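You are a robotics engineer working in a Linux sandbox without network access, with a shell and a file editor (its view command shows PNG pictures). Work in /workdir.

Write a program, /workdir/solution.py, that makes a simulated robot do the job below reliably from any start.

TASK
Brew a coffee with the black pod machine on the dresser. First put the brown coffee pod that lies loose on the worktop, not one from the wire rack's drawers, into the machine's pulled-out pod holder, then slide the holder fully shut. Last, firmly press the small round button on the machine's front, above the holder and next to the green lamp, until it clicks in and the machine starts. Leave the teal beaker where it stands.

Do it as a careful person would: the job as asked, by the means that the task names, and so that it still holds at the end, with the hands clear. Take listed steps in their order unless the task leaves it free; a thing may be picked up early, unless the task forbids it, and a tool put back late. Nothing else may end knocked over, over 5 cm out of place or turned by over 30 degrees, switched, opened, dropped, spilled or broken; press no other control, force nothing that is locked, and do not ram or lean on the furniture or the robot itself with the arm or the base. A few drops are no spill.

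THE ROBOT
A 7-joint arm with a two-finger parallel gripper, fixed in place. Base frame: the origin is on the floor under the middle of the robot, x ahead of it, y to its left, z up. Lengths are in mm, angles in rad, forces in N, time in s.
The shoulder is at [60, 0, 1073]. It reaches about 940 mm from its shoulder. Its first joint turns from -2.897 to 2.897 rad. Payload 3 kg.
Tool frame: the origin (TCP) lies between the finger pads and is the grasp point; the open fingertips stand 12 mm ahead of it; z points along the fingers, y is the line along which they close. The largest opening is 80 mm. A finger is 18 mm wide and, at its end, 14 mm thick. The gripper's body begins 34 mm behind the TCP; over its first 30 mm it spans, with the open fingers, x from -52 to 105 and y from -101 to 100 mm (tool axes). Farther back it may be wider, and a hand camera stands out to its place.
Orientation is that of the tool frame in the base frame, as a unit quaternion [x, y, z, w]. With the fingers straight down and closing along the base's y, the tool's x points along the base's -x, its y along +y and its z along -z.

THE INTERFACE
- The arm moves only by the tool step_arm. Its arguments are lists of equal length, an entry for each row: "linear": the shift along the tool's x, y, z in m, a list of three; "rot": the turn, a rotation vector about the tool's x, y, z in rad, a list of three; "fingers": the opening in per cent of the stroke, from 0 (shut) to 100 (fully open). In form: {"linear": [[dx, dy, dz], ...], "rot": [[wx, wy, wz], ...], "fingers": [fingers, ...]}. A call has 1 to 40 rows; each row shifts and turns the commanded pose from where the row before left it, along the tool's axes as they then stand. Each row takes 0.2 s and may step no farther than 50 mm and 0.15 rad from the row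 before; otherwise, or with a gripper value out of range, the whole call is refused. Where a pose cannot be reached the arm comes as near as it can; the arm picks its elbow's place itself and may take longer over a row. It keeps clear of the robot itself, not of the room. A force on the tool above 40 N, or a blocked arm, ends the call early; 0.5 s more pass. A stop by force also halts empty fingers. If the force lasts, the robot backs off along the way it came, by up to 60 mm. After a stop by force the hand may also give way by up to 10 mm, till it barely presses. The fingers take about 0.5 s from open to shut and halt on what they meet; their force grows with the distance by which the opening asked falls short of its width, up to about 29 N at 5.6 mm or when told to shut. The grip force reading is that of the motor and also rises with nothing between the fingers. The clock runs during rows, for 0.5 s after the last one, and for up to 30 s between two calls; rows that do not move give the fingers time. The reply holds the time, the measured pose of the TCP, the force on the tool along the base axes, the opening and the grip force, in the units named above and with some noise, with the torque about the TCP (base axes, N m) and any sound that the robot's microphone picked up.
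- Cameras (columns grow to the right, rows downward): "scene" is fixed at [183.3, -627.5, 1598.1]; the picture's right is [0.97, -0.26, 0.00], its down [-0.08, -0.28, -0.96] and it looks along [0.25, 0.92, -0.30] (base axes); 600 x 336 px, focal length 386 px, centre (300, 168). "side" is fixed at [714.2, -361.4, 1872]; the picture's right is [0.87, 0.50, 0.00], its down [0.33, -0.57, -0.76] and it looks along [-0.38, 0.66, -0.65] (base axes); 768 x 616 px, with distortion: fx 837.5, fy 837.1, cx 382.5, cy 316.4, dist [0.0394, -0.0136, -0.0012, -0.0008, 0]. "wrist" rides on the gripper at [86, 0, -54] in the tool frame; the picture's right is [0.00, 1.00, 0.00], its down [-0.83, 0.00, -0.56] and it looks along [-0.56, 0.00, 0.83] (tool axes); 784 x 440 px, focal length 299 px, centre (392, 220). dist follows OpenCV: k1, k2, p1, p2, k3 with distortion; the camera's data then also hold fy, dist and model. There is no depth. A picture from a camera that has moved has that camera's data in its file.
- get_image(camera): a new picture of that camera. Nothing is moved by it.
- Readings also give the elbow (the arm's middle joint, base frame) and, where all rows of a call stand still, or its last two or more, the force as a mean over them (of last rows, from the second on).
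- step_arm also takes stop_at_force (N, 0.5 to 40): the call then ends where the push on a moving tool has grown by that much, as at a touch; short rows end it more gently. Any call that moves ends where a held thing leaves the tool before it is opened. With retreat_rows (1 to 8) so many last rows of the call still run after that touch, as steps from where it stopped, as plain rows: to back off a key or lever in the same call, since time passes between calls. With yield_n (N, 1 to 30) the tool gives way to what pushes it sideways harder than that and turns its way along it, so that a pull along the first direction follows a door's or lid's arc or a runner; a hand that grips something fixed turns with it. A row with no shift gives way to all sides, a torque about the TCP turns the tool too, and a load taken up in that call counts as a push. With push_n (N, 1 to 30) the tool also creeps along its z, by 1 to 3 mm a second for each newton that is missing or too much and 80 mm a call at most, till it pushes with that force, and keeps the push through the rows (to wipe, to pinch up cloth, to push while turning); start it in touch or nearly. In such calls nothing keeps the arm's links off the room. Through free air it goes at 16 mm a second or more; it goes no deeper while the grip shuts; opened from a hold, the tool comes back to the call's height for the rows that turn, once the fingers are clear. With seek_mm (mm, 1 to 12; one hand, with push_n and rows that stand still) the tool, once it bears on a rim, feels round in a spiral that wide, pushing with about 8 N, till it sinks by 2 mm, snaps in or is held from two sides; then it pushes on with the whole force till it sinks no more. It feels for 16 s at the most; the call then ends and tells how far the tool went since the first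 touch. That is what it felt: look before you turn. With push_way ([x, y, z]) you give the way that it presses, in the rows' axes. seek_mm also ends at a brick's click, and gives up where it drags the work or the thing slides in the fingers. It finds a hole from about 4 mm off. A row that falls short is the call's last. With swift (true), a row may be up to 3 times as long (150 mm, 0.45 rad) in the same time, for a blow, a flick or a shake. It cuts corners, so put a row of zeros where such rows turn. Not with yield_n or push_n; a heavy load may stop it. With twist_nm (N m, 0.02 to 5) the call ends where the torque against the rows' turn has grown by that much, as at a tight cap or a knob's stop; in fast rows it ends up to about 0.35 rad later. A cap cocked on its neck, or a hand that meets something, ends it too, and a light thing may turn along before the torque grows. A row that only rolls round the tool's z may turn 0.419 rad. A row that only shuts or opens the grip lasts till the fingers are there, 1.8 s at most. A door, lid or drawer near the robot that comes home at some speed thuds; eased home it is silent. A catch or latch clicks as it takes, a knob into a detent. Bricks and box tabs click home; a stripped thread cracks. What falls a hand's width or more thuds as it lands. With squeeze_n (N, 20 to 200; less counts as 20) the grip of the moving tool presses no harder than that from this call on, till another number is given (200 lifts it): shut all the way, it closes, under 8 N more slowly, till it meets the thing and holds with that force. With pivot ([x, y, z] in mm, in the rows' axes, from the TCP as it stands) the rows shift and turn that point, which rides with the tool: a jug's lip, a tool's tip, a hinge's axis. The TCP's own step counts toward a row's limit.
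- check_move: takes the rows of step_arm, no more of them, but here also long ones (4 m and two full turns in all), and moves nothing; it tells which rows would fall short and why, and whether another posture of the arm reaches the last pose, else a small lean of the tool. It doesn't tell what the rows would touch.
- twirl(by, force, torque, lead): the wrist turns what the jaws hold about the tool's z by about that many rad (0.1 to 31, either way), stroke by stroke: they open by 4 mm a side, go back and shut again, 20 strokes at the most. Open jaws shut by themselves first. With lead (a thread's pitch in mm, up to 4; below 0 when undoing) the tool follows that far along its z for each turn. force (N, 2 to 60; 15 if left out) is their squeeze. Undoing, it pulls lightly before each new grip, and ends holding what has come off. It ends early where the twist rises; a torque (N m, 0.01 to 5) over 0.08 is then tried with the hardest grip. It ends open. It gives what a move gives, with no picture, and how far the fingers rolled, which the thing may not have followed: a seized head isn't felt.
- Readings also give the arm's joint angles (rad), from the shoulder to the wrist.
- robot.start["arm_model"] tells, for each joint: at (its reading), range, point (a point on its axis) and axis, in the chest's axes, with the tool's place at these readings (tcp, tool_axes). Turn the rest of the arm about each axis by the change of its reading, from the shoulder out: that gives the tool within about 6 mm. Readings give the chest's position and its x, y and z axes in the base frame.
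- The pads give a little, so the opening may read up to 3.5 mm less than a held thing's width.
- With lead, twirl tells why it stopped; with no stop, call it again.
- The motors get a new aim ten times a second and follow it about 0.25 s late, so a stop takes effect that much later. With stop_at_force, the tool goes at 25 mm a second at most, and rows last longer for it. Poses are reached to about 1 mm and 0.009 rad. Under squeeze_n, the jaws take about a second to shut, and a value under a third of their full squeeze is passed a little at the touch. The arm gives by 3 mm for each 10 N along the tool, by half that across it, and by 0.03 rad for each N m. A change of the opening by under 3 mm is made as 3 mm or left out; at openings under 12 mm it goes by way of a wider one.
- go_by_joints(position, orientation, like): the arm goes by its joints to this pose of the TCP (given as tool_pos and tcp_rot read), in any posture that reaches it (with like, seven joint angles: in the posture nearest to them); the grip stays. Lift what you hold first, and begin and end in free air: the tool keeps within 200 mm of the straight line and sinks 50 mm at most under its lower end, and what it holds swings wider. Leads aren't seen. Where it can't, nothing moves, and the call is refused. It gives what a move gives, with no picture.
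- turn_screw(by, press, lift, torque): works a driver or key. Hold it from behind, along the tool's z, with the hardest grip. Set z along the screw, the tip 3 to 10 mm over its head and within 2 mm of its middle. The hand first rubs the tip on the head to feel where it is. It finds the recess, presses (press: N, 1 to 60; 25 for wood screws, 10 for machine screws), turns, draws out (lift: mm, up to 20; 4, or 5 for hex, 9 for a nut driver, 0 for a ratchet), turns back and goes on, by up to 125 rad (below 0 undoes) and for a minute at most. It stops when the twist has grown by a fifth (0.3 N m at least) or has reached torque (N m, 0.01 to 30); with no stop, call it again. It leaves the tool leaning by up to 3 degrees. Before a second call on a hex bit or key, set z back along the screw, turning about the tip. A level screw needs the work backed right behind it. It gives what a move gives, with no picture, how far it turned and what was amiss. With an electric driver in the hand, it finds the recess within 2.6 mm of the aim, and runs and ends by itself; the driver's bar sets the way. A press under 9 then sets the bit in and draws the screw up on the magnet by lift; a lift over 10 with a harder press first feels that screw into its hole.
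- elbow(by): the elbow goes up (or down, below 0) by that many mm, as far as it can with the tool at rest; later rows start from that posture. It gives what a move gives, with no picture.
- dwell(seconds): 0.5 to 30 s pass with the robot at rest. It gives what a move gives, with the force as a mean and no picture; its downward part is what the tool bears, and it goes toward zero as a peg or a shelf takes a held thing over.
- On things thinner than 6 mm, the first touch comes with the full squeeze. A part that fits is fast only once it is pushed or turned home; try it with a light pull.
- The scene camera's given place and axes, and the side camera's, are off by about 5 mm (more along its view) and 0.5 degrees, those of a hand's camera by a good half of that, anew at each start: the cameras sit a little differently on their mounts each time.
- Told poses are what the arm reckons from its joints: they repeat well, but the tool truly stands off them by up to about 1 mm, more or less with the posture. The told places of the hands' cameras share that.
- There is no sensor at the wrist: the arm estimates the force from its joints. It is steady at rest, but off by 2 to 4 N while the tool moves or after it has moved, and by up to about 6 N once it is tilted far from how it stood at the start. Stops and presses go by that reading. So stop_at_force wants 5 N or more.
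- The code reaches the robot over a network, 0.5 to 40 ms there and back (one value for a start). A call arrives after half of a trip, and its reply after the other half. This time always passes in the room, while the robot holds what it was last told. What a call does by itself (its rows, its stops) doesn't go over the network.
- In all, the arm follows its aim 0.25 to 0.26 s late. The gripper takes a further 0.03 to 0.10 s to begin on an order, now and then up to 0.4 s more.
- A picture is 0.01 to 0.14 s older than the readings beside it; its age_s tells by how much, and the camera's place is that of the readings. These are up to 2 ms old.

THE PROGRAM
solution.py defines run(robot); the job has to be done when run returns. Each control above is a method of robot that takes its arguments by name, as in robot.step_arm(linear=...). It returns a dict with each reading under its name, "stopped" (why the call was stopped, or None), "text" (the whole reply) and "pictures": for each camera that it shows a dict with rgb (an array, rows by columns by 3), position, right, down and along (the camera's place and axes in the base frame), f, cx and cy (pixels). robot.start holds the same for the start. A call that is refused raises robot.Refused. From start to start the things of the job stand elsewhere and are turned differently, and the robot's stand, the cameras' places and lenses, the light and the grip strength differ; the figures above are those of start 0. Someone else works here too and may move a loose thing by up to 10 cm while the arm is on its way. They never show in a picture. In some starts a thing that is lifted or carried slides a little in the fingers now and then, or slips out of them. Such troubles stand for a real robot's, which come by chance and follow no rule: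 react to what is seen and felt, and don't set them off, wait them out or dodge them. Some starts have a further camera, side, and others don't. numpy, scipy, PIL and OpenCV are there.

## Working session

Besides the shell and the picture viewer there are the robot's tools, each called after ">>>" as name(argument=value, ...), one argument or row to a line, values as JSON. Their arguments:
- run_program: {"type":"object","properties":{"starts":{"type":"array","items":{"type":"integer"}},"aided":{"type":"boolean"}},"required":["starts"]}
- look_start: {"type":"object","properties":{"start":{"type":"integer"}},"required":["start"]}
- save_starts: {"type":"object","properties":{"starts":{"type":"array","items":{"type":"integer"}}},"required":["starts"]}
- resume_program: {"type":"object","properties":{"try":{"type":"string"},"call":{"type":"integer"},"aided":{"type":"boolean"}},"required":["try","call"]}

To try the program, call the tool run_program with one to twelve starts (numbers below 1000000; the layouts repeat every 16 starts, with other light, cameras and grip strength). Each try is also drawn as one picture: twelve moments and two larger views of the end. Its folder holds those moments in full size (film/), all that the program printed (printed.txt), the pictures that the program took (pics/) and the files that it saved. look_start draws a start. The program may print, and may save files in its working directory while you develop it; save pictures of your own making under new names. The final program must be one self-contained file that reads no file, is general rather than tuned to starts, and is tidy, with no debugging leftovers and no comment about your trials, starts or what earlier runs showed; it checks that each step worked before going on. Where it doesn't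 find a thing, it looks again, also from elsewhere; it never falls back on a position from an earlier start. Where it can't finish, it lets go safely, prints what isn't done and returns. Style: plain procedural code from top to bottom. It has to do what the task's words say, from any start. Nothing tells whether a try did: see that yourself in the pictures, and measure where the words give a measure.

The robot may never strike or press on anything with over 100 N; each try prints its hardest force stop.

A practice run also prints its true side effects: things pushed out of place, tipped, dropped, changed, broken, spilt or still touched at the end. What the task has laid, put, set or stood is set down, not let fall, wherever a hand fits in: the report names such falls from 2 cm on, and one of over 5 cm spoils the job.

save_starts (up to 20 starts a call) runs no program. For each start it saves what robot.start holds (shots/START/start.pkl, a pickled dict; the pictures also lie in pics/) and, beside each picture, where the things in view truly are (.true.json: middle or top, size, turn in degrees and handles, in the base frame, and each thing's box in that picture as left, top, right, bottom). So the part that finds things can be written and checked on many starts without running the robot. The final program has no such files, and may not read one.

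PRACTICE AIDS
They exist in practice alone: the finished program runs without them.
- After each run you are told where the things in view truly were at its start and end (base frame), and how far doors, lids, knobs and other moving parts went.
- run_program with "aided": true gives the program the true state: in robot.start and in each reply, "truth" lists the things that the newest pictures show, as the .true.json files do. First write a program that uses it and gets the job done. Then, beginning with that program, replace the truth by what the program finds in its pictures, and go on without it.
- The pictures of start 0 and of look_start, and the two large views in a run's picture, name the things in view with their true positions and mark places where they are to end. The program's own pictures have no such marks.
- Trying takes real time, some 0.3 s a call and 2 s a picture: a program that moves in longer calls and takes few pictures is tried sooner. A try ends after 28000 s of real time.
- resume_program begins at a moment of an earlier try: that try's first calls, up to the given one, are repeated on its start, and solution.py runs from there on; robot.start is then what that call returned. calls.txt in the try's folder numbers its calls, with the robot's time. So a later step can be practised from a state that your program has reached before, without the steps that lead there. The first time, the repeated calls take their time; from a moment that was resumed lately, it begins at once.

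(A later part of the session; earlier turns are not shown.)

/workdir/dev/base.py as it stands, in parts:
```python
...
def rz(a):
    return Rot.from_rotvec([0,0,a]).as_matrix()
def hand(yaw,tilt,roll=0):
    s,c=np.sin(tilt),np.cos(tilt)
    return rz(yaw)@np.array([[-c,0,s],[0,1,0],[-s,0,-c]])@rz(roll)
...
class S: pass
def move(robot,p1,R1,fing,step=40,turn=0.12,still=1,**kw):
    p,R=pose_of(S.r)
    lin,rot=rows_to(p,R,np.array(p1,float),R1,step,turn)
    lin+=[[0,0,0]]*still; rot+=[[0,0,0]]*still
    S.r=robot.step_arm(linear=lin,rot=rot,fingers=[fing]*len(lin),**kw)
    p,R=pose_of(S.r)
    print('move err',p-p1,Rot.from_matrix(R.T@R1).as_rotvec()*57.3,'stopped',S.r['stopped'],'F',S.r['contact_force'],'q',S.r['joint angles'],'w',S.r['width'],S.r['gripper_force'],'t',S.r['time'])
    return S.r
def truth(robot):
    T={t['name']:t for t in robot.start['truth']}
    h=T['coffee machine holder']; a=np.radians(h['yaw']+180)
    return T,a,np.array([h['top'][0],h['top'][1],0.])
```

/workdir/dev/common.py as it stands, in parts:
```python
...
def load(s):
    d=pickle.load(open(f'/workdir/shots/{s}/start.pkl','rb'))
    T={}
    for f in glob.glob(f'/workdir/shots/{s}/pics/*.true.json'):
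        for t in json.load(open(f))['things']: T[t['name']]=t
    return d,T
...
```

View /workdir/c1.png

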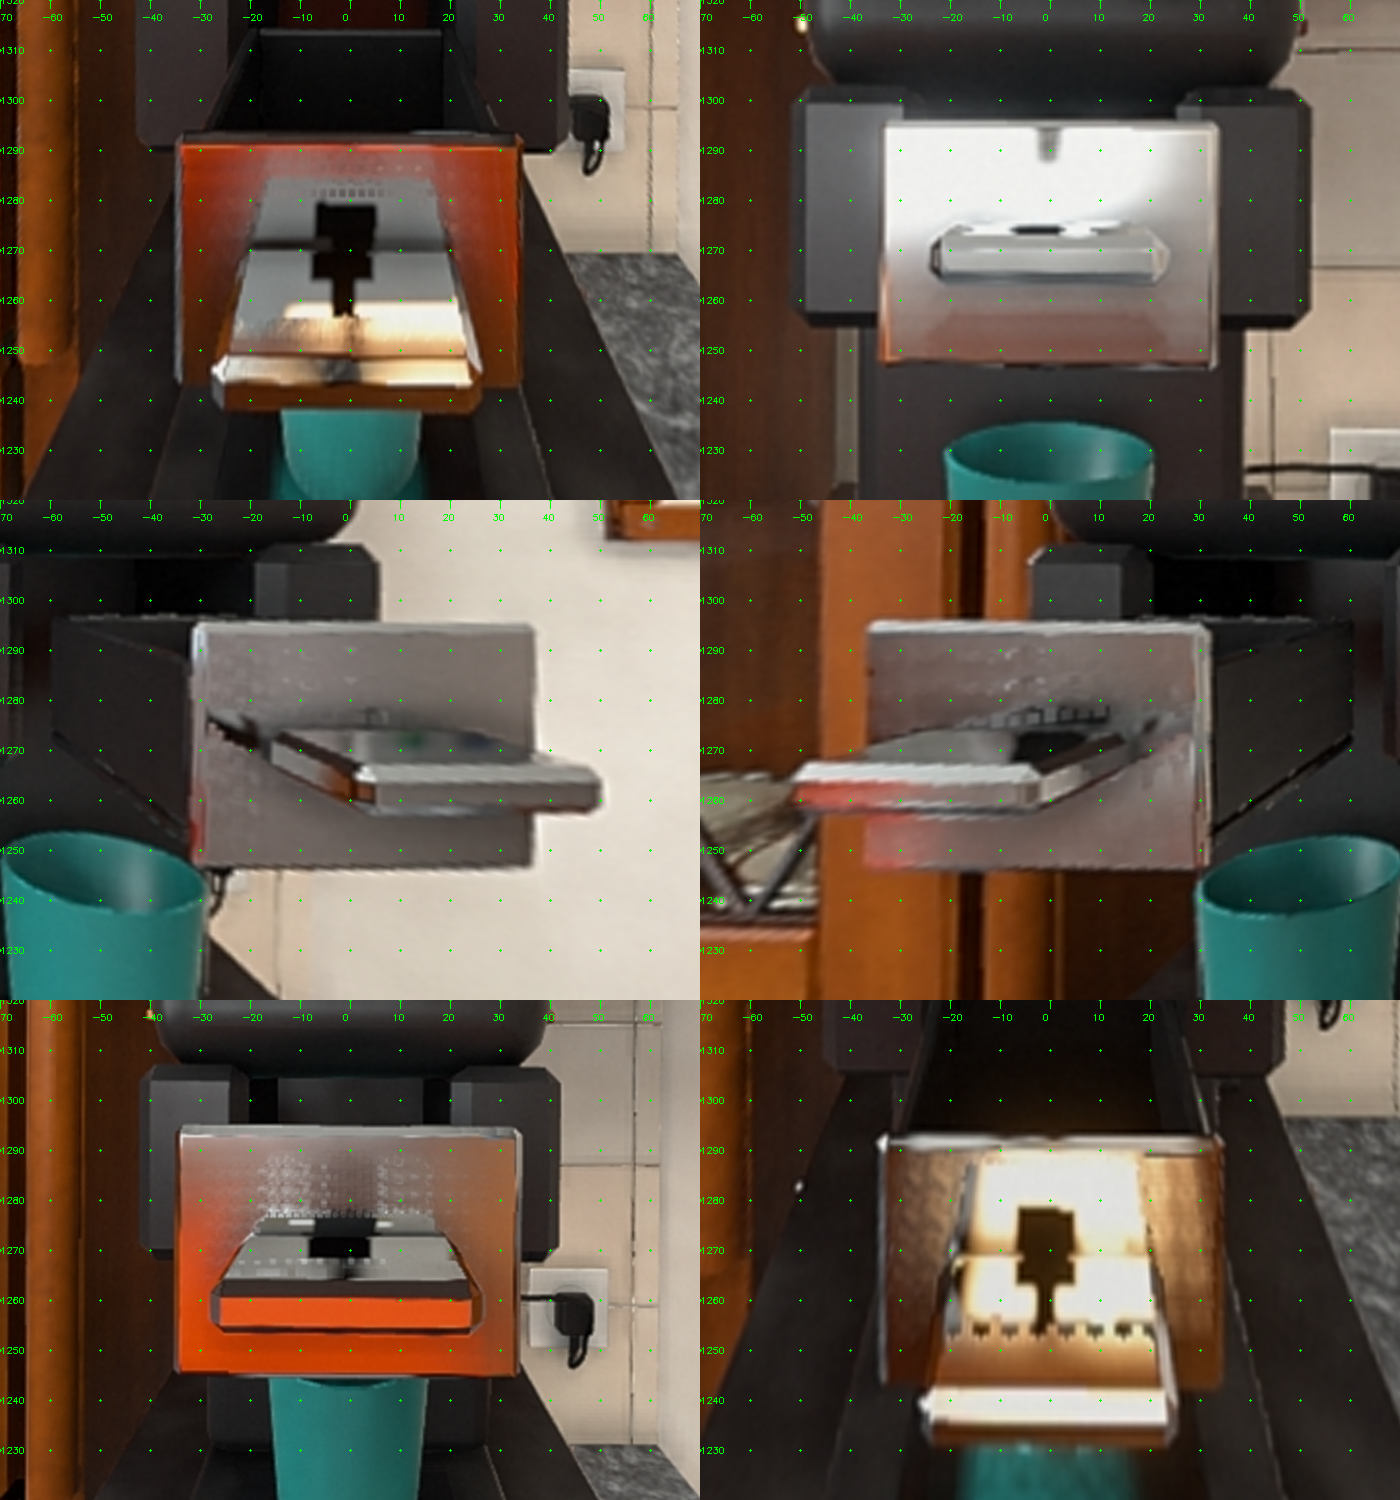

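View /workdir/c2.png

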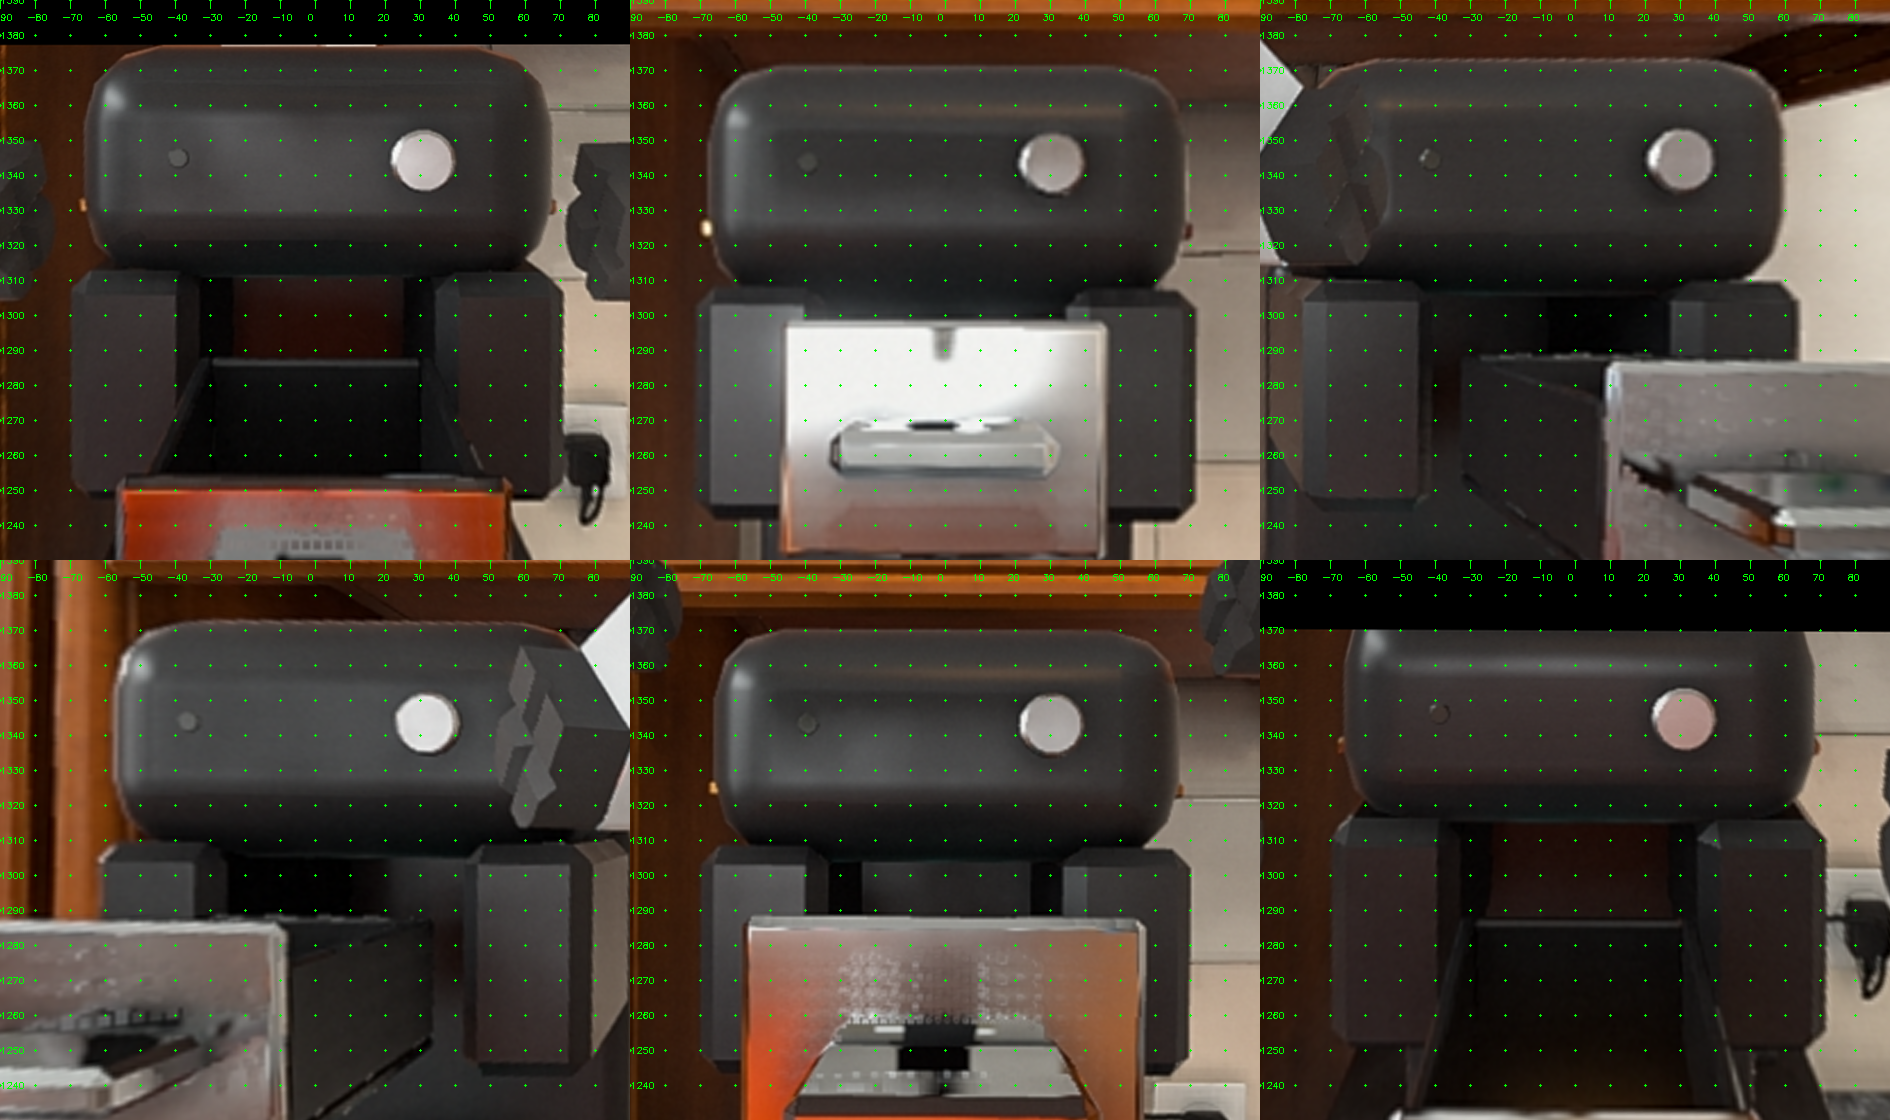

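```bash
cd /workdir; cat dev/base.py > solution.py; cat >> solution.py <<'EOF'
def run(robot):
    S.r=robot.start
    T,a,o=truth(robot); M=rz(a)
    out=[]
    def pic(*cams):
        for c in cams or ['wrist']:
            g=robot.get_image(camera=c); out.append((c,g['pictures'][c],g['truth'],dict(S.r,pictures=None)))
        return g
    def show():
        print([l for l in S.r['text'].split('\n') if not l.startswith(('chest','joint','elbow','tcp_rot'))],[(t['name'],t.get('centre'),t.get('tilt'),t.get('now')) for t in S.r['truth'] if t['name'] in('coffee pod','pod holder','coffee button')])
    th=np.radians(25)
    move(robot,o+M@[-170,0,1410],hand(a,th),100); g=pic()
    pod=np.array(T['coffee pod']['centre'])
    yaw=np.arctan2(pod[1],pod[0]-60); yaw=a+np.clip(yaw-a,-0.7,0.7)
    H=hand(yaw,th)
    move(robot,pod+[0,0,480]+M@[-60,0,0],H,100); pic()
    move(robot,pod+[0,0,130],H,100); g=pic()
    pods=[t for t in g['truth'] if t['name']=='coffee pod' and t['centre'][2]<940]
    pod=np.array(pods[0]['centre']); print(pod)
    move(robot,pod+[0,0,60],H,100); pic()
    move(robot,pod+[0,0,16],H,100,stop_at_force=8); pic()
    S.r=robot.step_arm(linear=[[0,0,0]],rot=[[0,0,0]],fingers=[0]); show(); pic('wrist','scene','side')
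    move(robot,pod+[0,0,60],H,0); pic(); show()
    H=hand(a,th)
    pm=(pod-o)@M
    move(robot,o+M@[-60,max(pm[1],270),1345],H,0); pic(); show()
    move(robot,o+M@[-60,0,1345],H,0); pic(); show()
    move(robot,o+M@[-4,0,1340],H,0); pic('wrist','side'); show()
    move(robot,o+M@[-4,0,1295],H,0,stop_at_force=5); pic('wrist','side','scene'); show()
    S.r=robot.step_arm(linear=[[0,0,0]]*2,rot=[[0,0,0]]*2,fingers=[70]*2); pic(); show()
    move(robot,o+M@[-4,0,1345],H,70); pic('wrist','side'); show()
    move(robot,o+M@[-40,0,1380],hand(a,0),100); pic('wrist'); show()
    H=hand(a,np.radians(45))
    move(robot,o+M@[-100,0,1340],H,0); 
    move(robot,o+M@[-95,0,1282],H,0); pic('wrist','side','scene'); show()
    for x in (-70,-50,-30,-10,5,15,25):
        move(robot,o+M@[x,0,1282],H,0,stop_at_force=25); show()
        if S.r['stopped']: break
    pic('wrist','side','scene')
    move(robot,o+M@[-40,0,1290],H,0); pic(); show()
    H=hand(a,np.radians(55))
    move(robot,o+M@[0,-30,1346],H,0); pic('wrist','side','scene'); show()
    move(robot,o+M@[40,-30,1346],H,0,stop_at_force=15); show(); pic('wrist','side','scene')
    move(robot,o+M@[-100,0,1380],hand(a,np.radians(35)),100); pic('wrist','side','scene'); show()
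    S.r=robot.dwell(seconds=3); show(); pic()
    pickle.dump(out,open('views.pkl','wb'))
EOF
```

```text
(no output)
```

>>> run_program(
  starts=[4],
  aided=true,
)

```text
start 4: the program ran to its end; ended at 51 s after 65 calls; force stops 0; side effects: none; picture: runs/003_start4/film.png
truly, at the start (base frame, mm): coffee pod middle [419.0, 368.0, 925.0], turned 162.0 degrees; coffee machine holder top [711.0, 174.0, 1256.0], turned -135.0 degrees; pod holder middle [703.0, 165.0, 1268.0], slid to 85.0 (shut 0.0, open 85.0); coffee button middle [762.0, 182.0, 1344.0], slid to -0.0 (shut 0.0, open 3.0)
truly, at the end (base frame, mm): coffee pod middle [785.0, 246.0, 1271.0], turned 147.0 degrees; pod holder middle [776.0, 240.0, 1268.0], slid to -0.0 (shut 0.0, open 85.0); coffee button middle [775.0, 197.0, 1344.0], slid to -0.0 (shut 0.0, open 3.0); espresso beaker middle [784.0, 248.0, 1154.0], turned -135.0 degrees; pod coffee machine middle [862.0, 326.0, 1235.0], turned -45.0 degrees; mug middle [860.0, 379.0, 1536.0], turned -39.0 degrees; coffee pod middle [750.0, 212.0, 1022.0], turned -135.0 degrees; mug middle [956.0, 279.0, 1536.0], turned -48.0 degrees; coffee pod middle [799.0, 163.0, 1022.0], turned -135.0 degrees; wire pod rack middle [849.0, 311.0, 1000.0], turned -45.0 degrees; mug middle [1054.0, 184.0, 1536.0], turned -41.0 degrees
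truly, parts that move: pod holder slides from 0 (shut) to 85 (open) mm: 85 at the start, -0 to 85 on the way, -0 at the end; coffee button slides from 0 (shut) to 3 (open) mm: -0 at the start, -0 to -0 on the way, -0 at the end; right china cupboard door turns from 0 (shut) to 100 (open) degrees: 0 at the start, 0 to 0 on the way, 0 at the end; tea light drawer slides from 0 (shut) to 205 (open) mm: 0 at the start, 0 to 0 on the way, 0 at the end; battery drawer slides from 0 (shut) to 394 (open) mm: 0 at the start, 0 to 0 on the way, 0 at the end; clothes peg drawer slides from 0 (shut) to 205 (open) mm: 0 at the start, 0 to 0 on the way, 0 at the end; lower pod drawer slides from 0 (shut) to 200 (open) mm: 0 at the start, 0 to 0 on the way, 0 at the end; upper pod drawer slides from 0 (shut) to 200 (open) mm: 0 at the start, 0 to 0 on the way, 0 at the end
, 212.0, 939.0], 0, None), ('coffee pod', [700.0, 262.0, 939.0], 0, None), ('coffee pod', [799.0, 163.0, 939.0], 0, None)]
move err [0.09 0.51 0.  ] [ 0.15 -0.12 -0.16] stopped None F [0.8, 3.5, -1.4] q [-0.096, 0.042, 0.243, 1.637, 0.761, 0.777, -1.007] w 0.0 33.2 t 43.3
['time: 43.3', 'tool_pos: [732.3, 153.3, 1346.0]', 'contact_force: [0.8, 3.5, -1.4]', 'ft_torque: [-0.42, -0.07, 0.16]', 'width: 0.0', 'gripper_force: 33.2'] [('pod holder', [776.0, 240.0, 1268.0], None, -0.0), ('coffee button', [775.0, 197.0, 1344.0], None, -0.0), ('coffee pod', [750.0, 212.0, 1022.0], 0, None), ('coffee pod', [799.0, 163.0, 1022.0], 0, None), ('coffee pod', [750.0, 212.0, 939.0], 0, None), ('coffee pod', [799.0, 163.0, 939.0], 0, None), ('coffee pod', [700.0, 262.0, 939.0], 0, None)]
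move err [ 0.3   0.53 -0.3 ] [ 0.06 -0.15 -0.11] stopped None F [1.7, 2.3, -0.1] q [-0.056, 0.152, 0.26, 1.511, 0.681, 0.752, -0.927] w 0.0 33.4 t 45.7
['time: 45.7', 'tool_pos: [760.8, 181.6, 1345.7]', 'contact_force: [1.7, 2.3, -0.1]', 'ft_torque: [-0.34, -0.08, 0.26]', 'width: 0.0', 'gripper_force: 33.4'] [('coffee pod', [785.0, 246.0, 1271.0], 0, None), ('pod holder', [776.0, 240.0, 1268.0], None, -0.0), ('coffee button', [775.0, 197.0, 1344.0], None, -0.0), ('coffee pod', [750.0, 212.0, 1022.0], 0, None), ('coffee pod', [799.0, 163.0, 1022.0], 0, None), ('coffee pod', [750.0, 212.0, 939.0], 0, None), ('coffee pod', [799.0, 163.0, 939.0], 0, None), ('coffee pod', [700.0, 262.0, 939.0], 0, None)]
move err [-0.19 -1.09  0.4 ] [0.02 0.01 0.11] stopped None F [0.7, 0.9, 0.0] q [-0.127, -0.127, 0.171, 1.604, 0.447, 1.218, -0.799] w 79.5 0.0 t 47.4
['time: 47.4', 'tool_pos: [640.1, 102.2, 1380.4]', 'contact_force: [0.7, 0.9, 0.0]', 'ft_torque: [-0.32, -0.07, 0.15]', 'width: 79.5', 'gripper_force: 0.0'] [('coffee pod', [785.0, 246.0, 1271.0], 0, None), ('pod holder', [776.0, 240.0, 1268.0], None, -0.0), ('coffee button', [775.0, 197.0, 1344.0], None, -0.0), ('coffee pod', [750.0, 212.0, 1022.0], 0, None), ('coffee pod', [799.0, 163.0, 1022.0], 0, None)]
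['time: 51.1', 'tool_pos: [640.1, 102.7, 1380.3]', 'contact_force: [0.9, 1.6, -0.5]', 'mean force: [0.88, 1.52, -0.43]', 'ft_torque: [-0.35, -0.08, 0.14]', 'width: 79.5', 'gripper_force: 0.1'] [('coffee pod', [785.0, 246.0, 1271.0], 0, None), ('pod holder', [776.0, 240.0, 1268.0], None, -0.0), ('coffee button', [775.0, 197.0, 1344.0], None, -0.0), ('coffee pod', [750.0, 212.0, 1022.0], 0, None), ('coffee pod', [799.0, 163.0, 1022.0], 0, None)]
```

```bash
cd /workdir; sed -E "s/, \('coffee pod', \[[0-9., ]*(1022|939).0\], 0, None\)//g" runs/003_start4/printed.txt | cut -c1-420
```

```text
move err [ 0.71  0.11 -0.5 ] [-0.12 -0.19  0.18] stopped None F [0.0, 2.1, 0.0] q [0.077, -0.155, -0.075, 1.482, 0.288, 1.501, -0.763] w 80.1 0.0 t 2.4
move err [-0.77  0.83  1.4 ] [ 0.19  0.04 -0.19] stopped None F [0.3, 0.8, -1.1] q [0.237, -0.518, 0.363, 1.812, 0.272, 1.388, -0.192] w 80.1 0.0 t 5.0
move err [ 1.2 -0.9  0. ] [ 0.07  0.11 -0.01] stopped None F [2.1, 0.5, -0.2] q [0.239, -0.279, 0.576, 2.529, 0.335, 0.426, -0.243] w 80.1 0.1 t 7.5
[419. 368. 925.]
move err [0.1 0.8 0.1] [ 0.07  0.11 -0.01] stopped None F [0.7, 2.2, 0.9] q [0.192, -0.112, 0.641, 2.594, 0.236, 0.204, -0.173] w 80.1 0.1 t 8.7
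move err [-0.1 -0.4  0.3] [ 0.07  0.11 -0.01] stopped None F [0.9, 1.2, 0.4] q [0.129, 0.023, 0.653, 2.618, -0.084, 0.066, 0.065] w 80.1 0.0 t 11.2
['time: 12.7', 'tool_pos: [419.2, 367.6, 941.5]', 'contact_force: [0.1, 1.6, -1.3]', 'mean force: [0.31, 1.58, -0.73]', 'ft_torque: [-0.18, -0.14, 0.04]', 'width: 44.5', 'gripper_force: 44.2'] [('coffee pod', [418.0, 367.0, 925.0], 0, None), ('pod holder', [703.0, 165.0, 1268.0], None, 85.0), ('coffee button', [762.0, 182.0, 1344.0], None, -0.0)]
move err [ 0.  -0.1 -0.2] [0.05 0.21 0.11] stopped None F [0.6, 2.0, -1.5] q [0.188, -0.115, 0.644, 2.597, 0.25, 0.202, -0.187] w 44.2 43.6 t 14.0
['time: 14.0', 'tool_pos: [419.0, 367.9, 984.8]', 'contact_force: [0.6, 2.0, -1.5]', 'ft_torque: [-0.26, 0.06, 0.11]', 'width: 44.2', 'gripper_force: 43.6'] [('coffee pod', [418.0, 367.0, 968.0], 1, None), ('pod holder', [703.0, 165.0, 1268.0], None, 85.0), ('coffee button', [762.0, 182.0, 1344.0], None, -0.0)]
move err [0.73 0.93 0.  ] [-0.19  0.18 -0.03] stopped None F [0.8, 1.3, -1.4] q [0.117, -0.396, 0.529, 1.857, 0.267, 1.196, -0.175] w 44.2 43.9 t 16.8
['time: 16.8', 'tool_pos: [426.3, 375.5, 1345.0]', 'contact_force: [0.8, 1.3, -1.4]', 'ft_torque: [-0.3, -0.11, 0.15]', 'width: 44.2', 'gripper_force: 43.9'] [('coffee pod', [426.0, 375.0, 1328.0], 0, None), ('pod holder', [703.0, 165.0, 1268.0], None, 85.0), ('coffee button', [762.0, 182.0, 1344.0], None, -0.0)]
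move err [-0.17 -0.97 -0.7 ] [-0.05 -0.25 -0.21] stopped None F [0.8, 2.6, -0.9] q [-0.049, 0.037, 0.19, 1.443, 0.257, 1.318, -0.661] w 44.2 43.2 t 19.5
['time: 19.5', 'tool_pos: [668.4, 130.6, 1344.3]', 'contact_force: [0.8, 2.6, -0.9]', 'ft_torque: [-0.35, -0.2, 0.09]', 'width: 44.2', 'gripper_force: 43.2'] [('coffee pod', [668.0, 130.0, 1328.0], 1, None), ('pod holder', [703.0, 165.0, 1268.0], None, 85.0), ('coffee button', [762.0, 182.0, 1344.0], None, -0.0)]
move err [-0.17  0.83 -0.3 ] [ 0.06 -0.2  -0.23] stopped None F [-0.1, 1.3, -0.7] q [0.009, 0.206, 0.223, 1.241, 0.187, 1.335, -0.572] w 44.2 43.7 t 20.7
['time: 20.7', 'tool_pos: [708.0, 172.0, 1339.7]', 'contact_force: [-0.1, 1.3, -0.7]', 'ft_torque: [-0.31, -0.07, 0.0]', 'width: 44.2', 'gripper_force: 43.7'] [('coffee pod', [707.0, 171.0, 1323.0], 1, None), ('pod holder', [703.0, 165.0, 1268.0], None, 85.0), ('coffee button', [762.0, 182.0, 1344.0], None, -0.0)]
move err [-0.37 -0.57  9.4 ] [0.06 0.02 0.18] stopped stopped in row 2: the force on the tool changed by as much as was asked; the commanded pose now lies on the row's line, as far along as the tool got F [0.8, 1.6, 0.7] q [-0.002, 0.161, 0.222, 1.395, 0.211, 1.225, -0.613] w 44.2 43.7 t 23.1
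['time: 23.1', 'tool_pos: [707.8, 170.6, 1304.4]', 'contact_force: [0.8, 1.6, 0.7]', 'ft_torque: [-0.32, 0.11, 0.12]', 'width: 44.2', 'gripper_force: 43.7', "stopped in row 2: the force on the tool changed by as much as was asked; the commanded pose now lies on the row's line, as far along as the tool got"] [('coffee pod', [707.0, 170.0, 1288.0], 1, None), ('pod holder', [703.0, 165.0, 1268.0], None, 85.0), ('coffee 
['time: 24.4', 'tool_pos: [708.2, 170.8, 1304.7]', 'contact_force: [-1.2, 0.4, 0.1]', 'mean force: [-0.51, 0.94, 0.03]', 'ft_torque: [-0.19, -0.11, 0.07]', 'width: 56.3', 'gripper_force: 0.0'] [('coffee pod', [708.0, 168.0, 1271.0], 0, None), ('pod holder', [703.0, 165.0, 1268.0], None, 84.9), ('coffee button', [762.0, 182.0, 1344.0], None, -0.0)]
move err [-0.87 -0.07 -0.8 ] [0.06 0.02 0.18] stopped None F [0.4, 1.3, -1.1] q [0.007, 0.208, 0.222, 1.229, 0.19, 1.344, -0.581] w 56.3 0.0 t 25.6
['time: 25.6', 'tool_pos: [707.3, 171.1, 1344.2]', 'contact_force: [0.4, 1.3, -1.1]', 'ft_torque: [-0.18, -0.05, 0.01]', 'width: 56.3', 'gripper_force: 0.0'] [('coffee pod', [708.0, 168.0, 1271.0], 0, None), ('pod holder', [703.0, 165.0, 1268.0], None, 84.9), ('coffee button', [762.0, 182.0, 1344.0], None, -0.0)]
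move err [ 10.48  10.78 -15.  ] [-0.21 10.1  -0.26] stopped None F [0.0, 1.8, -0.5] q [0.129, 0.572, 0.206, 0.492, -0.033, 1.929, -0.501] w 80.1 0.0 t 27.1
['time: 27.1', 'tool_pos: [693.2, 156.5, 1365.0]', 'contact_force: [0.0, 1.8, -0.5]', 'ft_torque: [-0.26, -0.1, 0.02]', 'width: 80.1', 'gripper_force: 0.0', 'out of reach, approached as far as the arm can: row 3 (row 3: the arm is stretched; short by 8.0 mm and 0.07 rad)'] [('coffee pod', [708.0, 168.0, 1271.0], 0, None), ('pod holder', [703.0, 165.0, 1268.0], None, 84.9), ('coffee button', [762.0, 182.0, 1344.0], No
move err [-0.89 -0.29  0.9 ] [ 0.2  -0.01  0.27] stopped None F [2.1, 2.6, -0.1] q [-0.155, -0.223, 0.187, 1.864, 0.675, 0.977, -0.991] w 0.0 33.4 t 29.3
move err [-0.12 -0.42 -0.5 ] [-0.23 -0.01 -0.1 ] stopped None F [-0.2, 3.2, 0.0] q [-0.133, -0.22, 0.194, 2.002, 0.728, 0.845, -1.066] w 0.0 33.5 t 30.5
['time: 30.5', 'tool_pos: [643.7, 106.4, 1281.5]', 'contact_force: [-0.2, 3.2, 0.0]', 'ft_torque: [-0.28, -0.17, 0.06]', 'width: 0.0', 'gripper_force: 33.5'] [('coffee pod', [708.0, 168.0, 1271.0], 0, None), ('pod holder', [703.0, 165.0, 1268.0], None, 84.9), ('coffee button', [762.0, 182.0, 1344.0], None, -0.0)]
move err [0.4 0.5 0.1] [ 0.1   0.39 -0.19] stopped None F [0.9, 1.9, 2.1] q [-0.119, -0.161, 0.218, 1.946, 0.714, 0.817, -1.031] w 0.0 33.5 t 32.4
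['time: 32.4', 'tool_pos: [661.9, 125.0, 1282.1]', 'contact_force: [0.9, 1.9, 2.1]', 'ft_torque: [-0.41, -0.13, -0.03]', 'width: 0.0', 'gripper_force: 33.5'] [('coffee pod', [717.0, 177.0, 1271.0], 0, None), ('pod holder', [711.0, 174.0, 1268.0], None, 72.7), ('coffee button', [762.0, 182.0, 1344.0], None, -0.0)]
move err [-0.54 -0.44  0.  ] [-0.05 -0.08 -0.06] stopped None F [1.2, 1.8, 1.5] q [-0.112, -0.113, 0.237, 1.897, 0.677, 0.803, -0.991] w 0.0 33.4 t 33.9
['time: 33.9', 'tool_pos: [675.1, 138.2, 1282.0]', 'contact_force: [1.2, 1.8, 1.5]', 'ft_torque: [-0.39, 0.01, 0.08]', 'width: 0.0', 'gripper_force: 33.4'] [('coffee pod', [731.0, 190.0, 1271.0], 0, None), ('pod holder', [725.0, 187.0, 1268.0], None, 53.8), ('coffee button', [762.0, 182.0, 1344.0], None, -0.0)]
move err [ 0.51  0.61 -0.2 ] [ 0.27 -0.16  0.31] stopped None F [0.7, -1.1, 1.6] q [-0.099, -0.058, 0.255, 1.84, 0.649, 0.792, -0.963] w 0.0 33.2 t 35.4
['time: 35.4', 'tool_pos: [690.3, 153.4, 1281.8]', 'contact_force: [0.7, -1.1, 1.6]', 'ft_torque: [-0.2, -0.04, 0.12]', 'width: 0.0', 'gripper_force: 33.2'] [('coffee pod', [746.0, 206.0, 1271.0], 0, None), ('pod holder', [740.0, 202.0, 1268.0], None, 32.3), ('coffee button', [762.0, 182.0, 1344.0], None, -0.0)]
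move err [-0.33 -0.23  0.5 ] [-0.05 -0.08 -0.06] stopped None F [-0.2, 0.7, 1.5] q [-0.087, -0.01, 0.269, 1.791, 0.613, 0.773, -0.916] w 0.0 33.8 t 36.9
['time: 36.9', 'tool_pos: [703.6, 166.7, 1282.5]', 'contact_force: [-0.2, 0.7, 1.5]', 'ft_torque: [-0.28, -0.14, 0.21]', 'width: 0.0', 'gripper_force: 33.8'] [('coffee pod', [759.0, 219.0, 1271.0], 0, None), ('pod holder', [753.0, 215.0, 1268.0], None, 13.8), ('coffee button', [762.0, 182.0, 1344.0], None, -0.0)]
move err [-0.74 -1.44  0.  ] [-0.01 -0.18 -0.08] stopped None F [-3.7, -2.3, 1.1] q [-0.077, 0.028, 0.278, 1.747, 0.585, 0.768, -0.888] w 0.0 33.3 t 38.3
['time: 38.3', 'tool_pos: [713.8, 176.1, 1282.0]', 'contact_force: [-3.7, -2.3, 1.1]', 'ft_torque: [-0.22, 0.13, 0.2]', 'width: 0.0', 'gripper_force: 33.3', 'heard: click'] [('coffee pod', [771.0, 231.0, 1271.0], 0, None), ('pod holder', [763.0, 225.0, 1268.0], None, -0.0), ('coffee button', [762.0, 182.0, 1344.0], None, -0.0)]
move err [-1.81 -4.41  2.5 ] [-0.43  0.29  0.03] stopped None F [-9.5, -9.3, 0.4] q [-0.072, 0.047, 0.281, 1.726, 0.574, 0.754, -0.876] w 0.0 33.8 t 39.5
['time: 39.5', 'tool_pos: [719.8, 180.2, 1284.5]', 'contact_force: [-9.5, -9.3, 0.4]', 'ft_torque: [-0.24, 0.09, 0.27]', 'width: 0.0', 'gripper_force: 33.8'] [('coffee pod', [775.0, 234.0, 1271.0], 0, None), ('pod holder', [767.0, 228.0, 1268.0], None, -0.0), ('coffee button', [766.0, 185.0, 1344.0], None, -0.0)]
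move err [0.72 1.32 2.9 ] [-0.14  0.41 -0.09] stopped None F [-6.9, -6.3, 10.0] q [-0.056, 0.089, 0.29, 1.679, 0.546, 0.75, -0.845] w 0.0 32.8 t 40.8
['time: 40.8', 'tool_pos: [729.4, 193.0, 1284.9]', 'contact_force: [-6.9, -6.3, 10.0]', 'ft_torque: [-0.27, -0.01, 0.17]', 'width: 0.0', 'gripper_force: 32.8'] [('coffee pod', [785.0, 246.0, 1271.0], 0, None), ('pod holder', [776.0, 240.0, 1268.0], None, -0.0), ('coffee button', [775.0, 197.0, 1344.0], None, -0.0)]
move err [ 2.58  3.98 -5.7 ] [ 0.36 -0.21  0.16] stopped None F [2.3, 4.5, -0.7] q [-0.103, -0.075, 0.25, 1.85, 0.654, 0.805, -0.965] w 0.0 33.6 t 42.1
['time: 42.1', 'tool_pos: [685.3, 149.7, 1284.3]', 'contact_force: [2.3, 4.5, -0.7]', 'ft_torque: [-0.37, 0.1, 0.08]', 'width: 0.0', 'gripper_force: 33.6'] [('pod holder', [776.0, 240.0, 1268.0], None, -0.0), ('coffee button', [775.0, 197.0, 1344.0], None, -0.0)]
move err [0.09 0.51 0.  ] [ 0.15 -0.12 -0.16] stopped None F [0.8, 3.5, -1.4] q [-0.096, 0.042, 0.243, 1.637, 0.761, 0.777, -1.007] w 0.0 33.2 t 43.3
['time: 43.3', 'tool_pos: [732.3, 153.3, 1346.0]', 'contact_force: [0.8, 3.5, -1.4]', 'ft_torque: [-0.42, -0.07, 0.16]', 'width: 0.0', 'gripper_force: 33.2'] [('pod holder', [776.0, 240.0, 1268.0], None, -0.0), ('coffee button', [775.0, 197.0, 1344.0], None, -0.0)]
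move err [ 0.3   0.53 -0.3 ] [ 0.06 -0.15 -0.11] stopped None F [1.7, 2.3, -0.1] q [-0.056, 0.152, 0.26, 1.511, 0.681, 0.752, -0.927] w 0.0 33.4 t 45.7
['time: 45.7', 'tool_pos: [760.8, 181.6, 1345.7]', 'contact_force: [1.7, 2.3, -0.1]', 'ft_torque: [-0.34, -0.08, 0.26]', 'width: 0.0', 'gripper_force: 33.4'] [('coffee pod', [785.0, 246.0, 1271.0], 0, None), ('pod holder', [776.0, 240.0, 1268.0], None, -0.0), ('coffee button', [775.0, 197.0, 1344.0], None, -0.0)]
move err [-0.19 -1.09  0.4 ] [0.02 0.01 0.11] stopped None F [0.7, 0.9, 0.0] q [-0.127, -0.127, 0.171, 1.604, 0.447, 1.218, -0.799] w 79.5 0.0 t 47.4
['time: 47.4', 'tool_pos: [640.1, 102.2, 1380.4]', 'contact_force: [0.7, 0.9, 0.0]', 'ft_torque: [-0.32, -0.07, 0.15]', 'width: 79.5', 'gripper_force: 0.0'] [('coffee pod', [785.0, 246.0, 1271.0], 0, None), ('pod holder', [776.0, 240.0, 1268.0], None, -0.0), ('coffee button', [775.0, 197.0, 1344.0], None, -0.0)]
['time: 51.1', 'tool_pos: [640.1, 102.7, 1380.3]', 'contact_force: [0.9, 1.6, -0.5]', 'mean force: [0.88, 1.52, -0.43]', 'ft_torque: [-0.35, -0.08, 0.14]', 'width: 79.5', 'gripper_force: 0.1'] [('coffee pod', [785.0, 246.0, 1271.0], 0, None), ('pod holder', [776.0, 240.0, 1268.0], None, -0.0), ('coffee button', [775.0, 197.0, 1344.0], None, -0.0)]
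```

```bash
cd /workdir; python3 -c "
import cv2,pickle,numpy as np
out=pickle.load(open('runs/003_start4/views.pkl','rb'))
W=[cv2.rotate(p['rgb'],cv2.ROTATE_180) for c,p,t,r in out if c=='wrist']
print(len(W))
W=[cv2.resize(w,None,fx=0.8,fy=0.8,interpolation=cv2.INTER_AREA) for w in W]
W+=[W[0]*0]*3
cv2.imwrite('c1.png',np.vstack([np.hstack(W[i:i+3]) for i in range(0,12,3)])[...,::-1])
cv2.imwrite('c2.png',np.vstack([np.hstack(W[i:i+3]) for i in range(12,21,3)])[...,::-1])
W=[p['rgb'] for c,p,t,r in out if c=='side']
print(len(W))
W=[w[216:,200:] for w in W]
W+=[W[0]*0]*3
cv2.imwrite('c3.png',np.vstack([np.hstack(W[i:i+3]) for i in range(0,9,3)])[...,::-1])
"
```

```text
21
9
```

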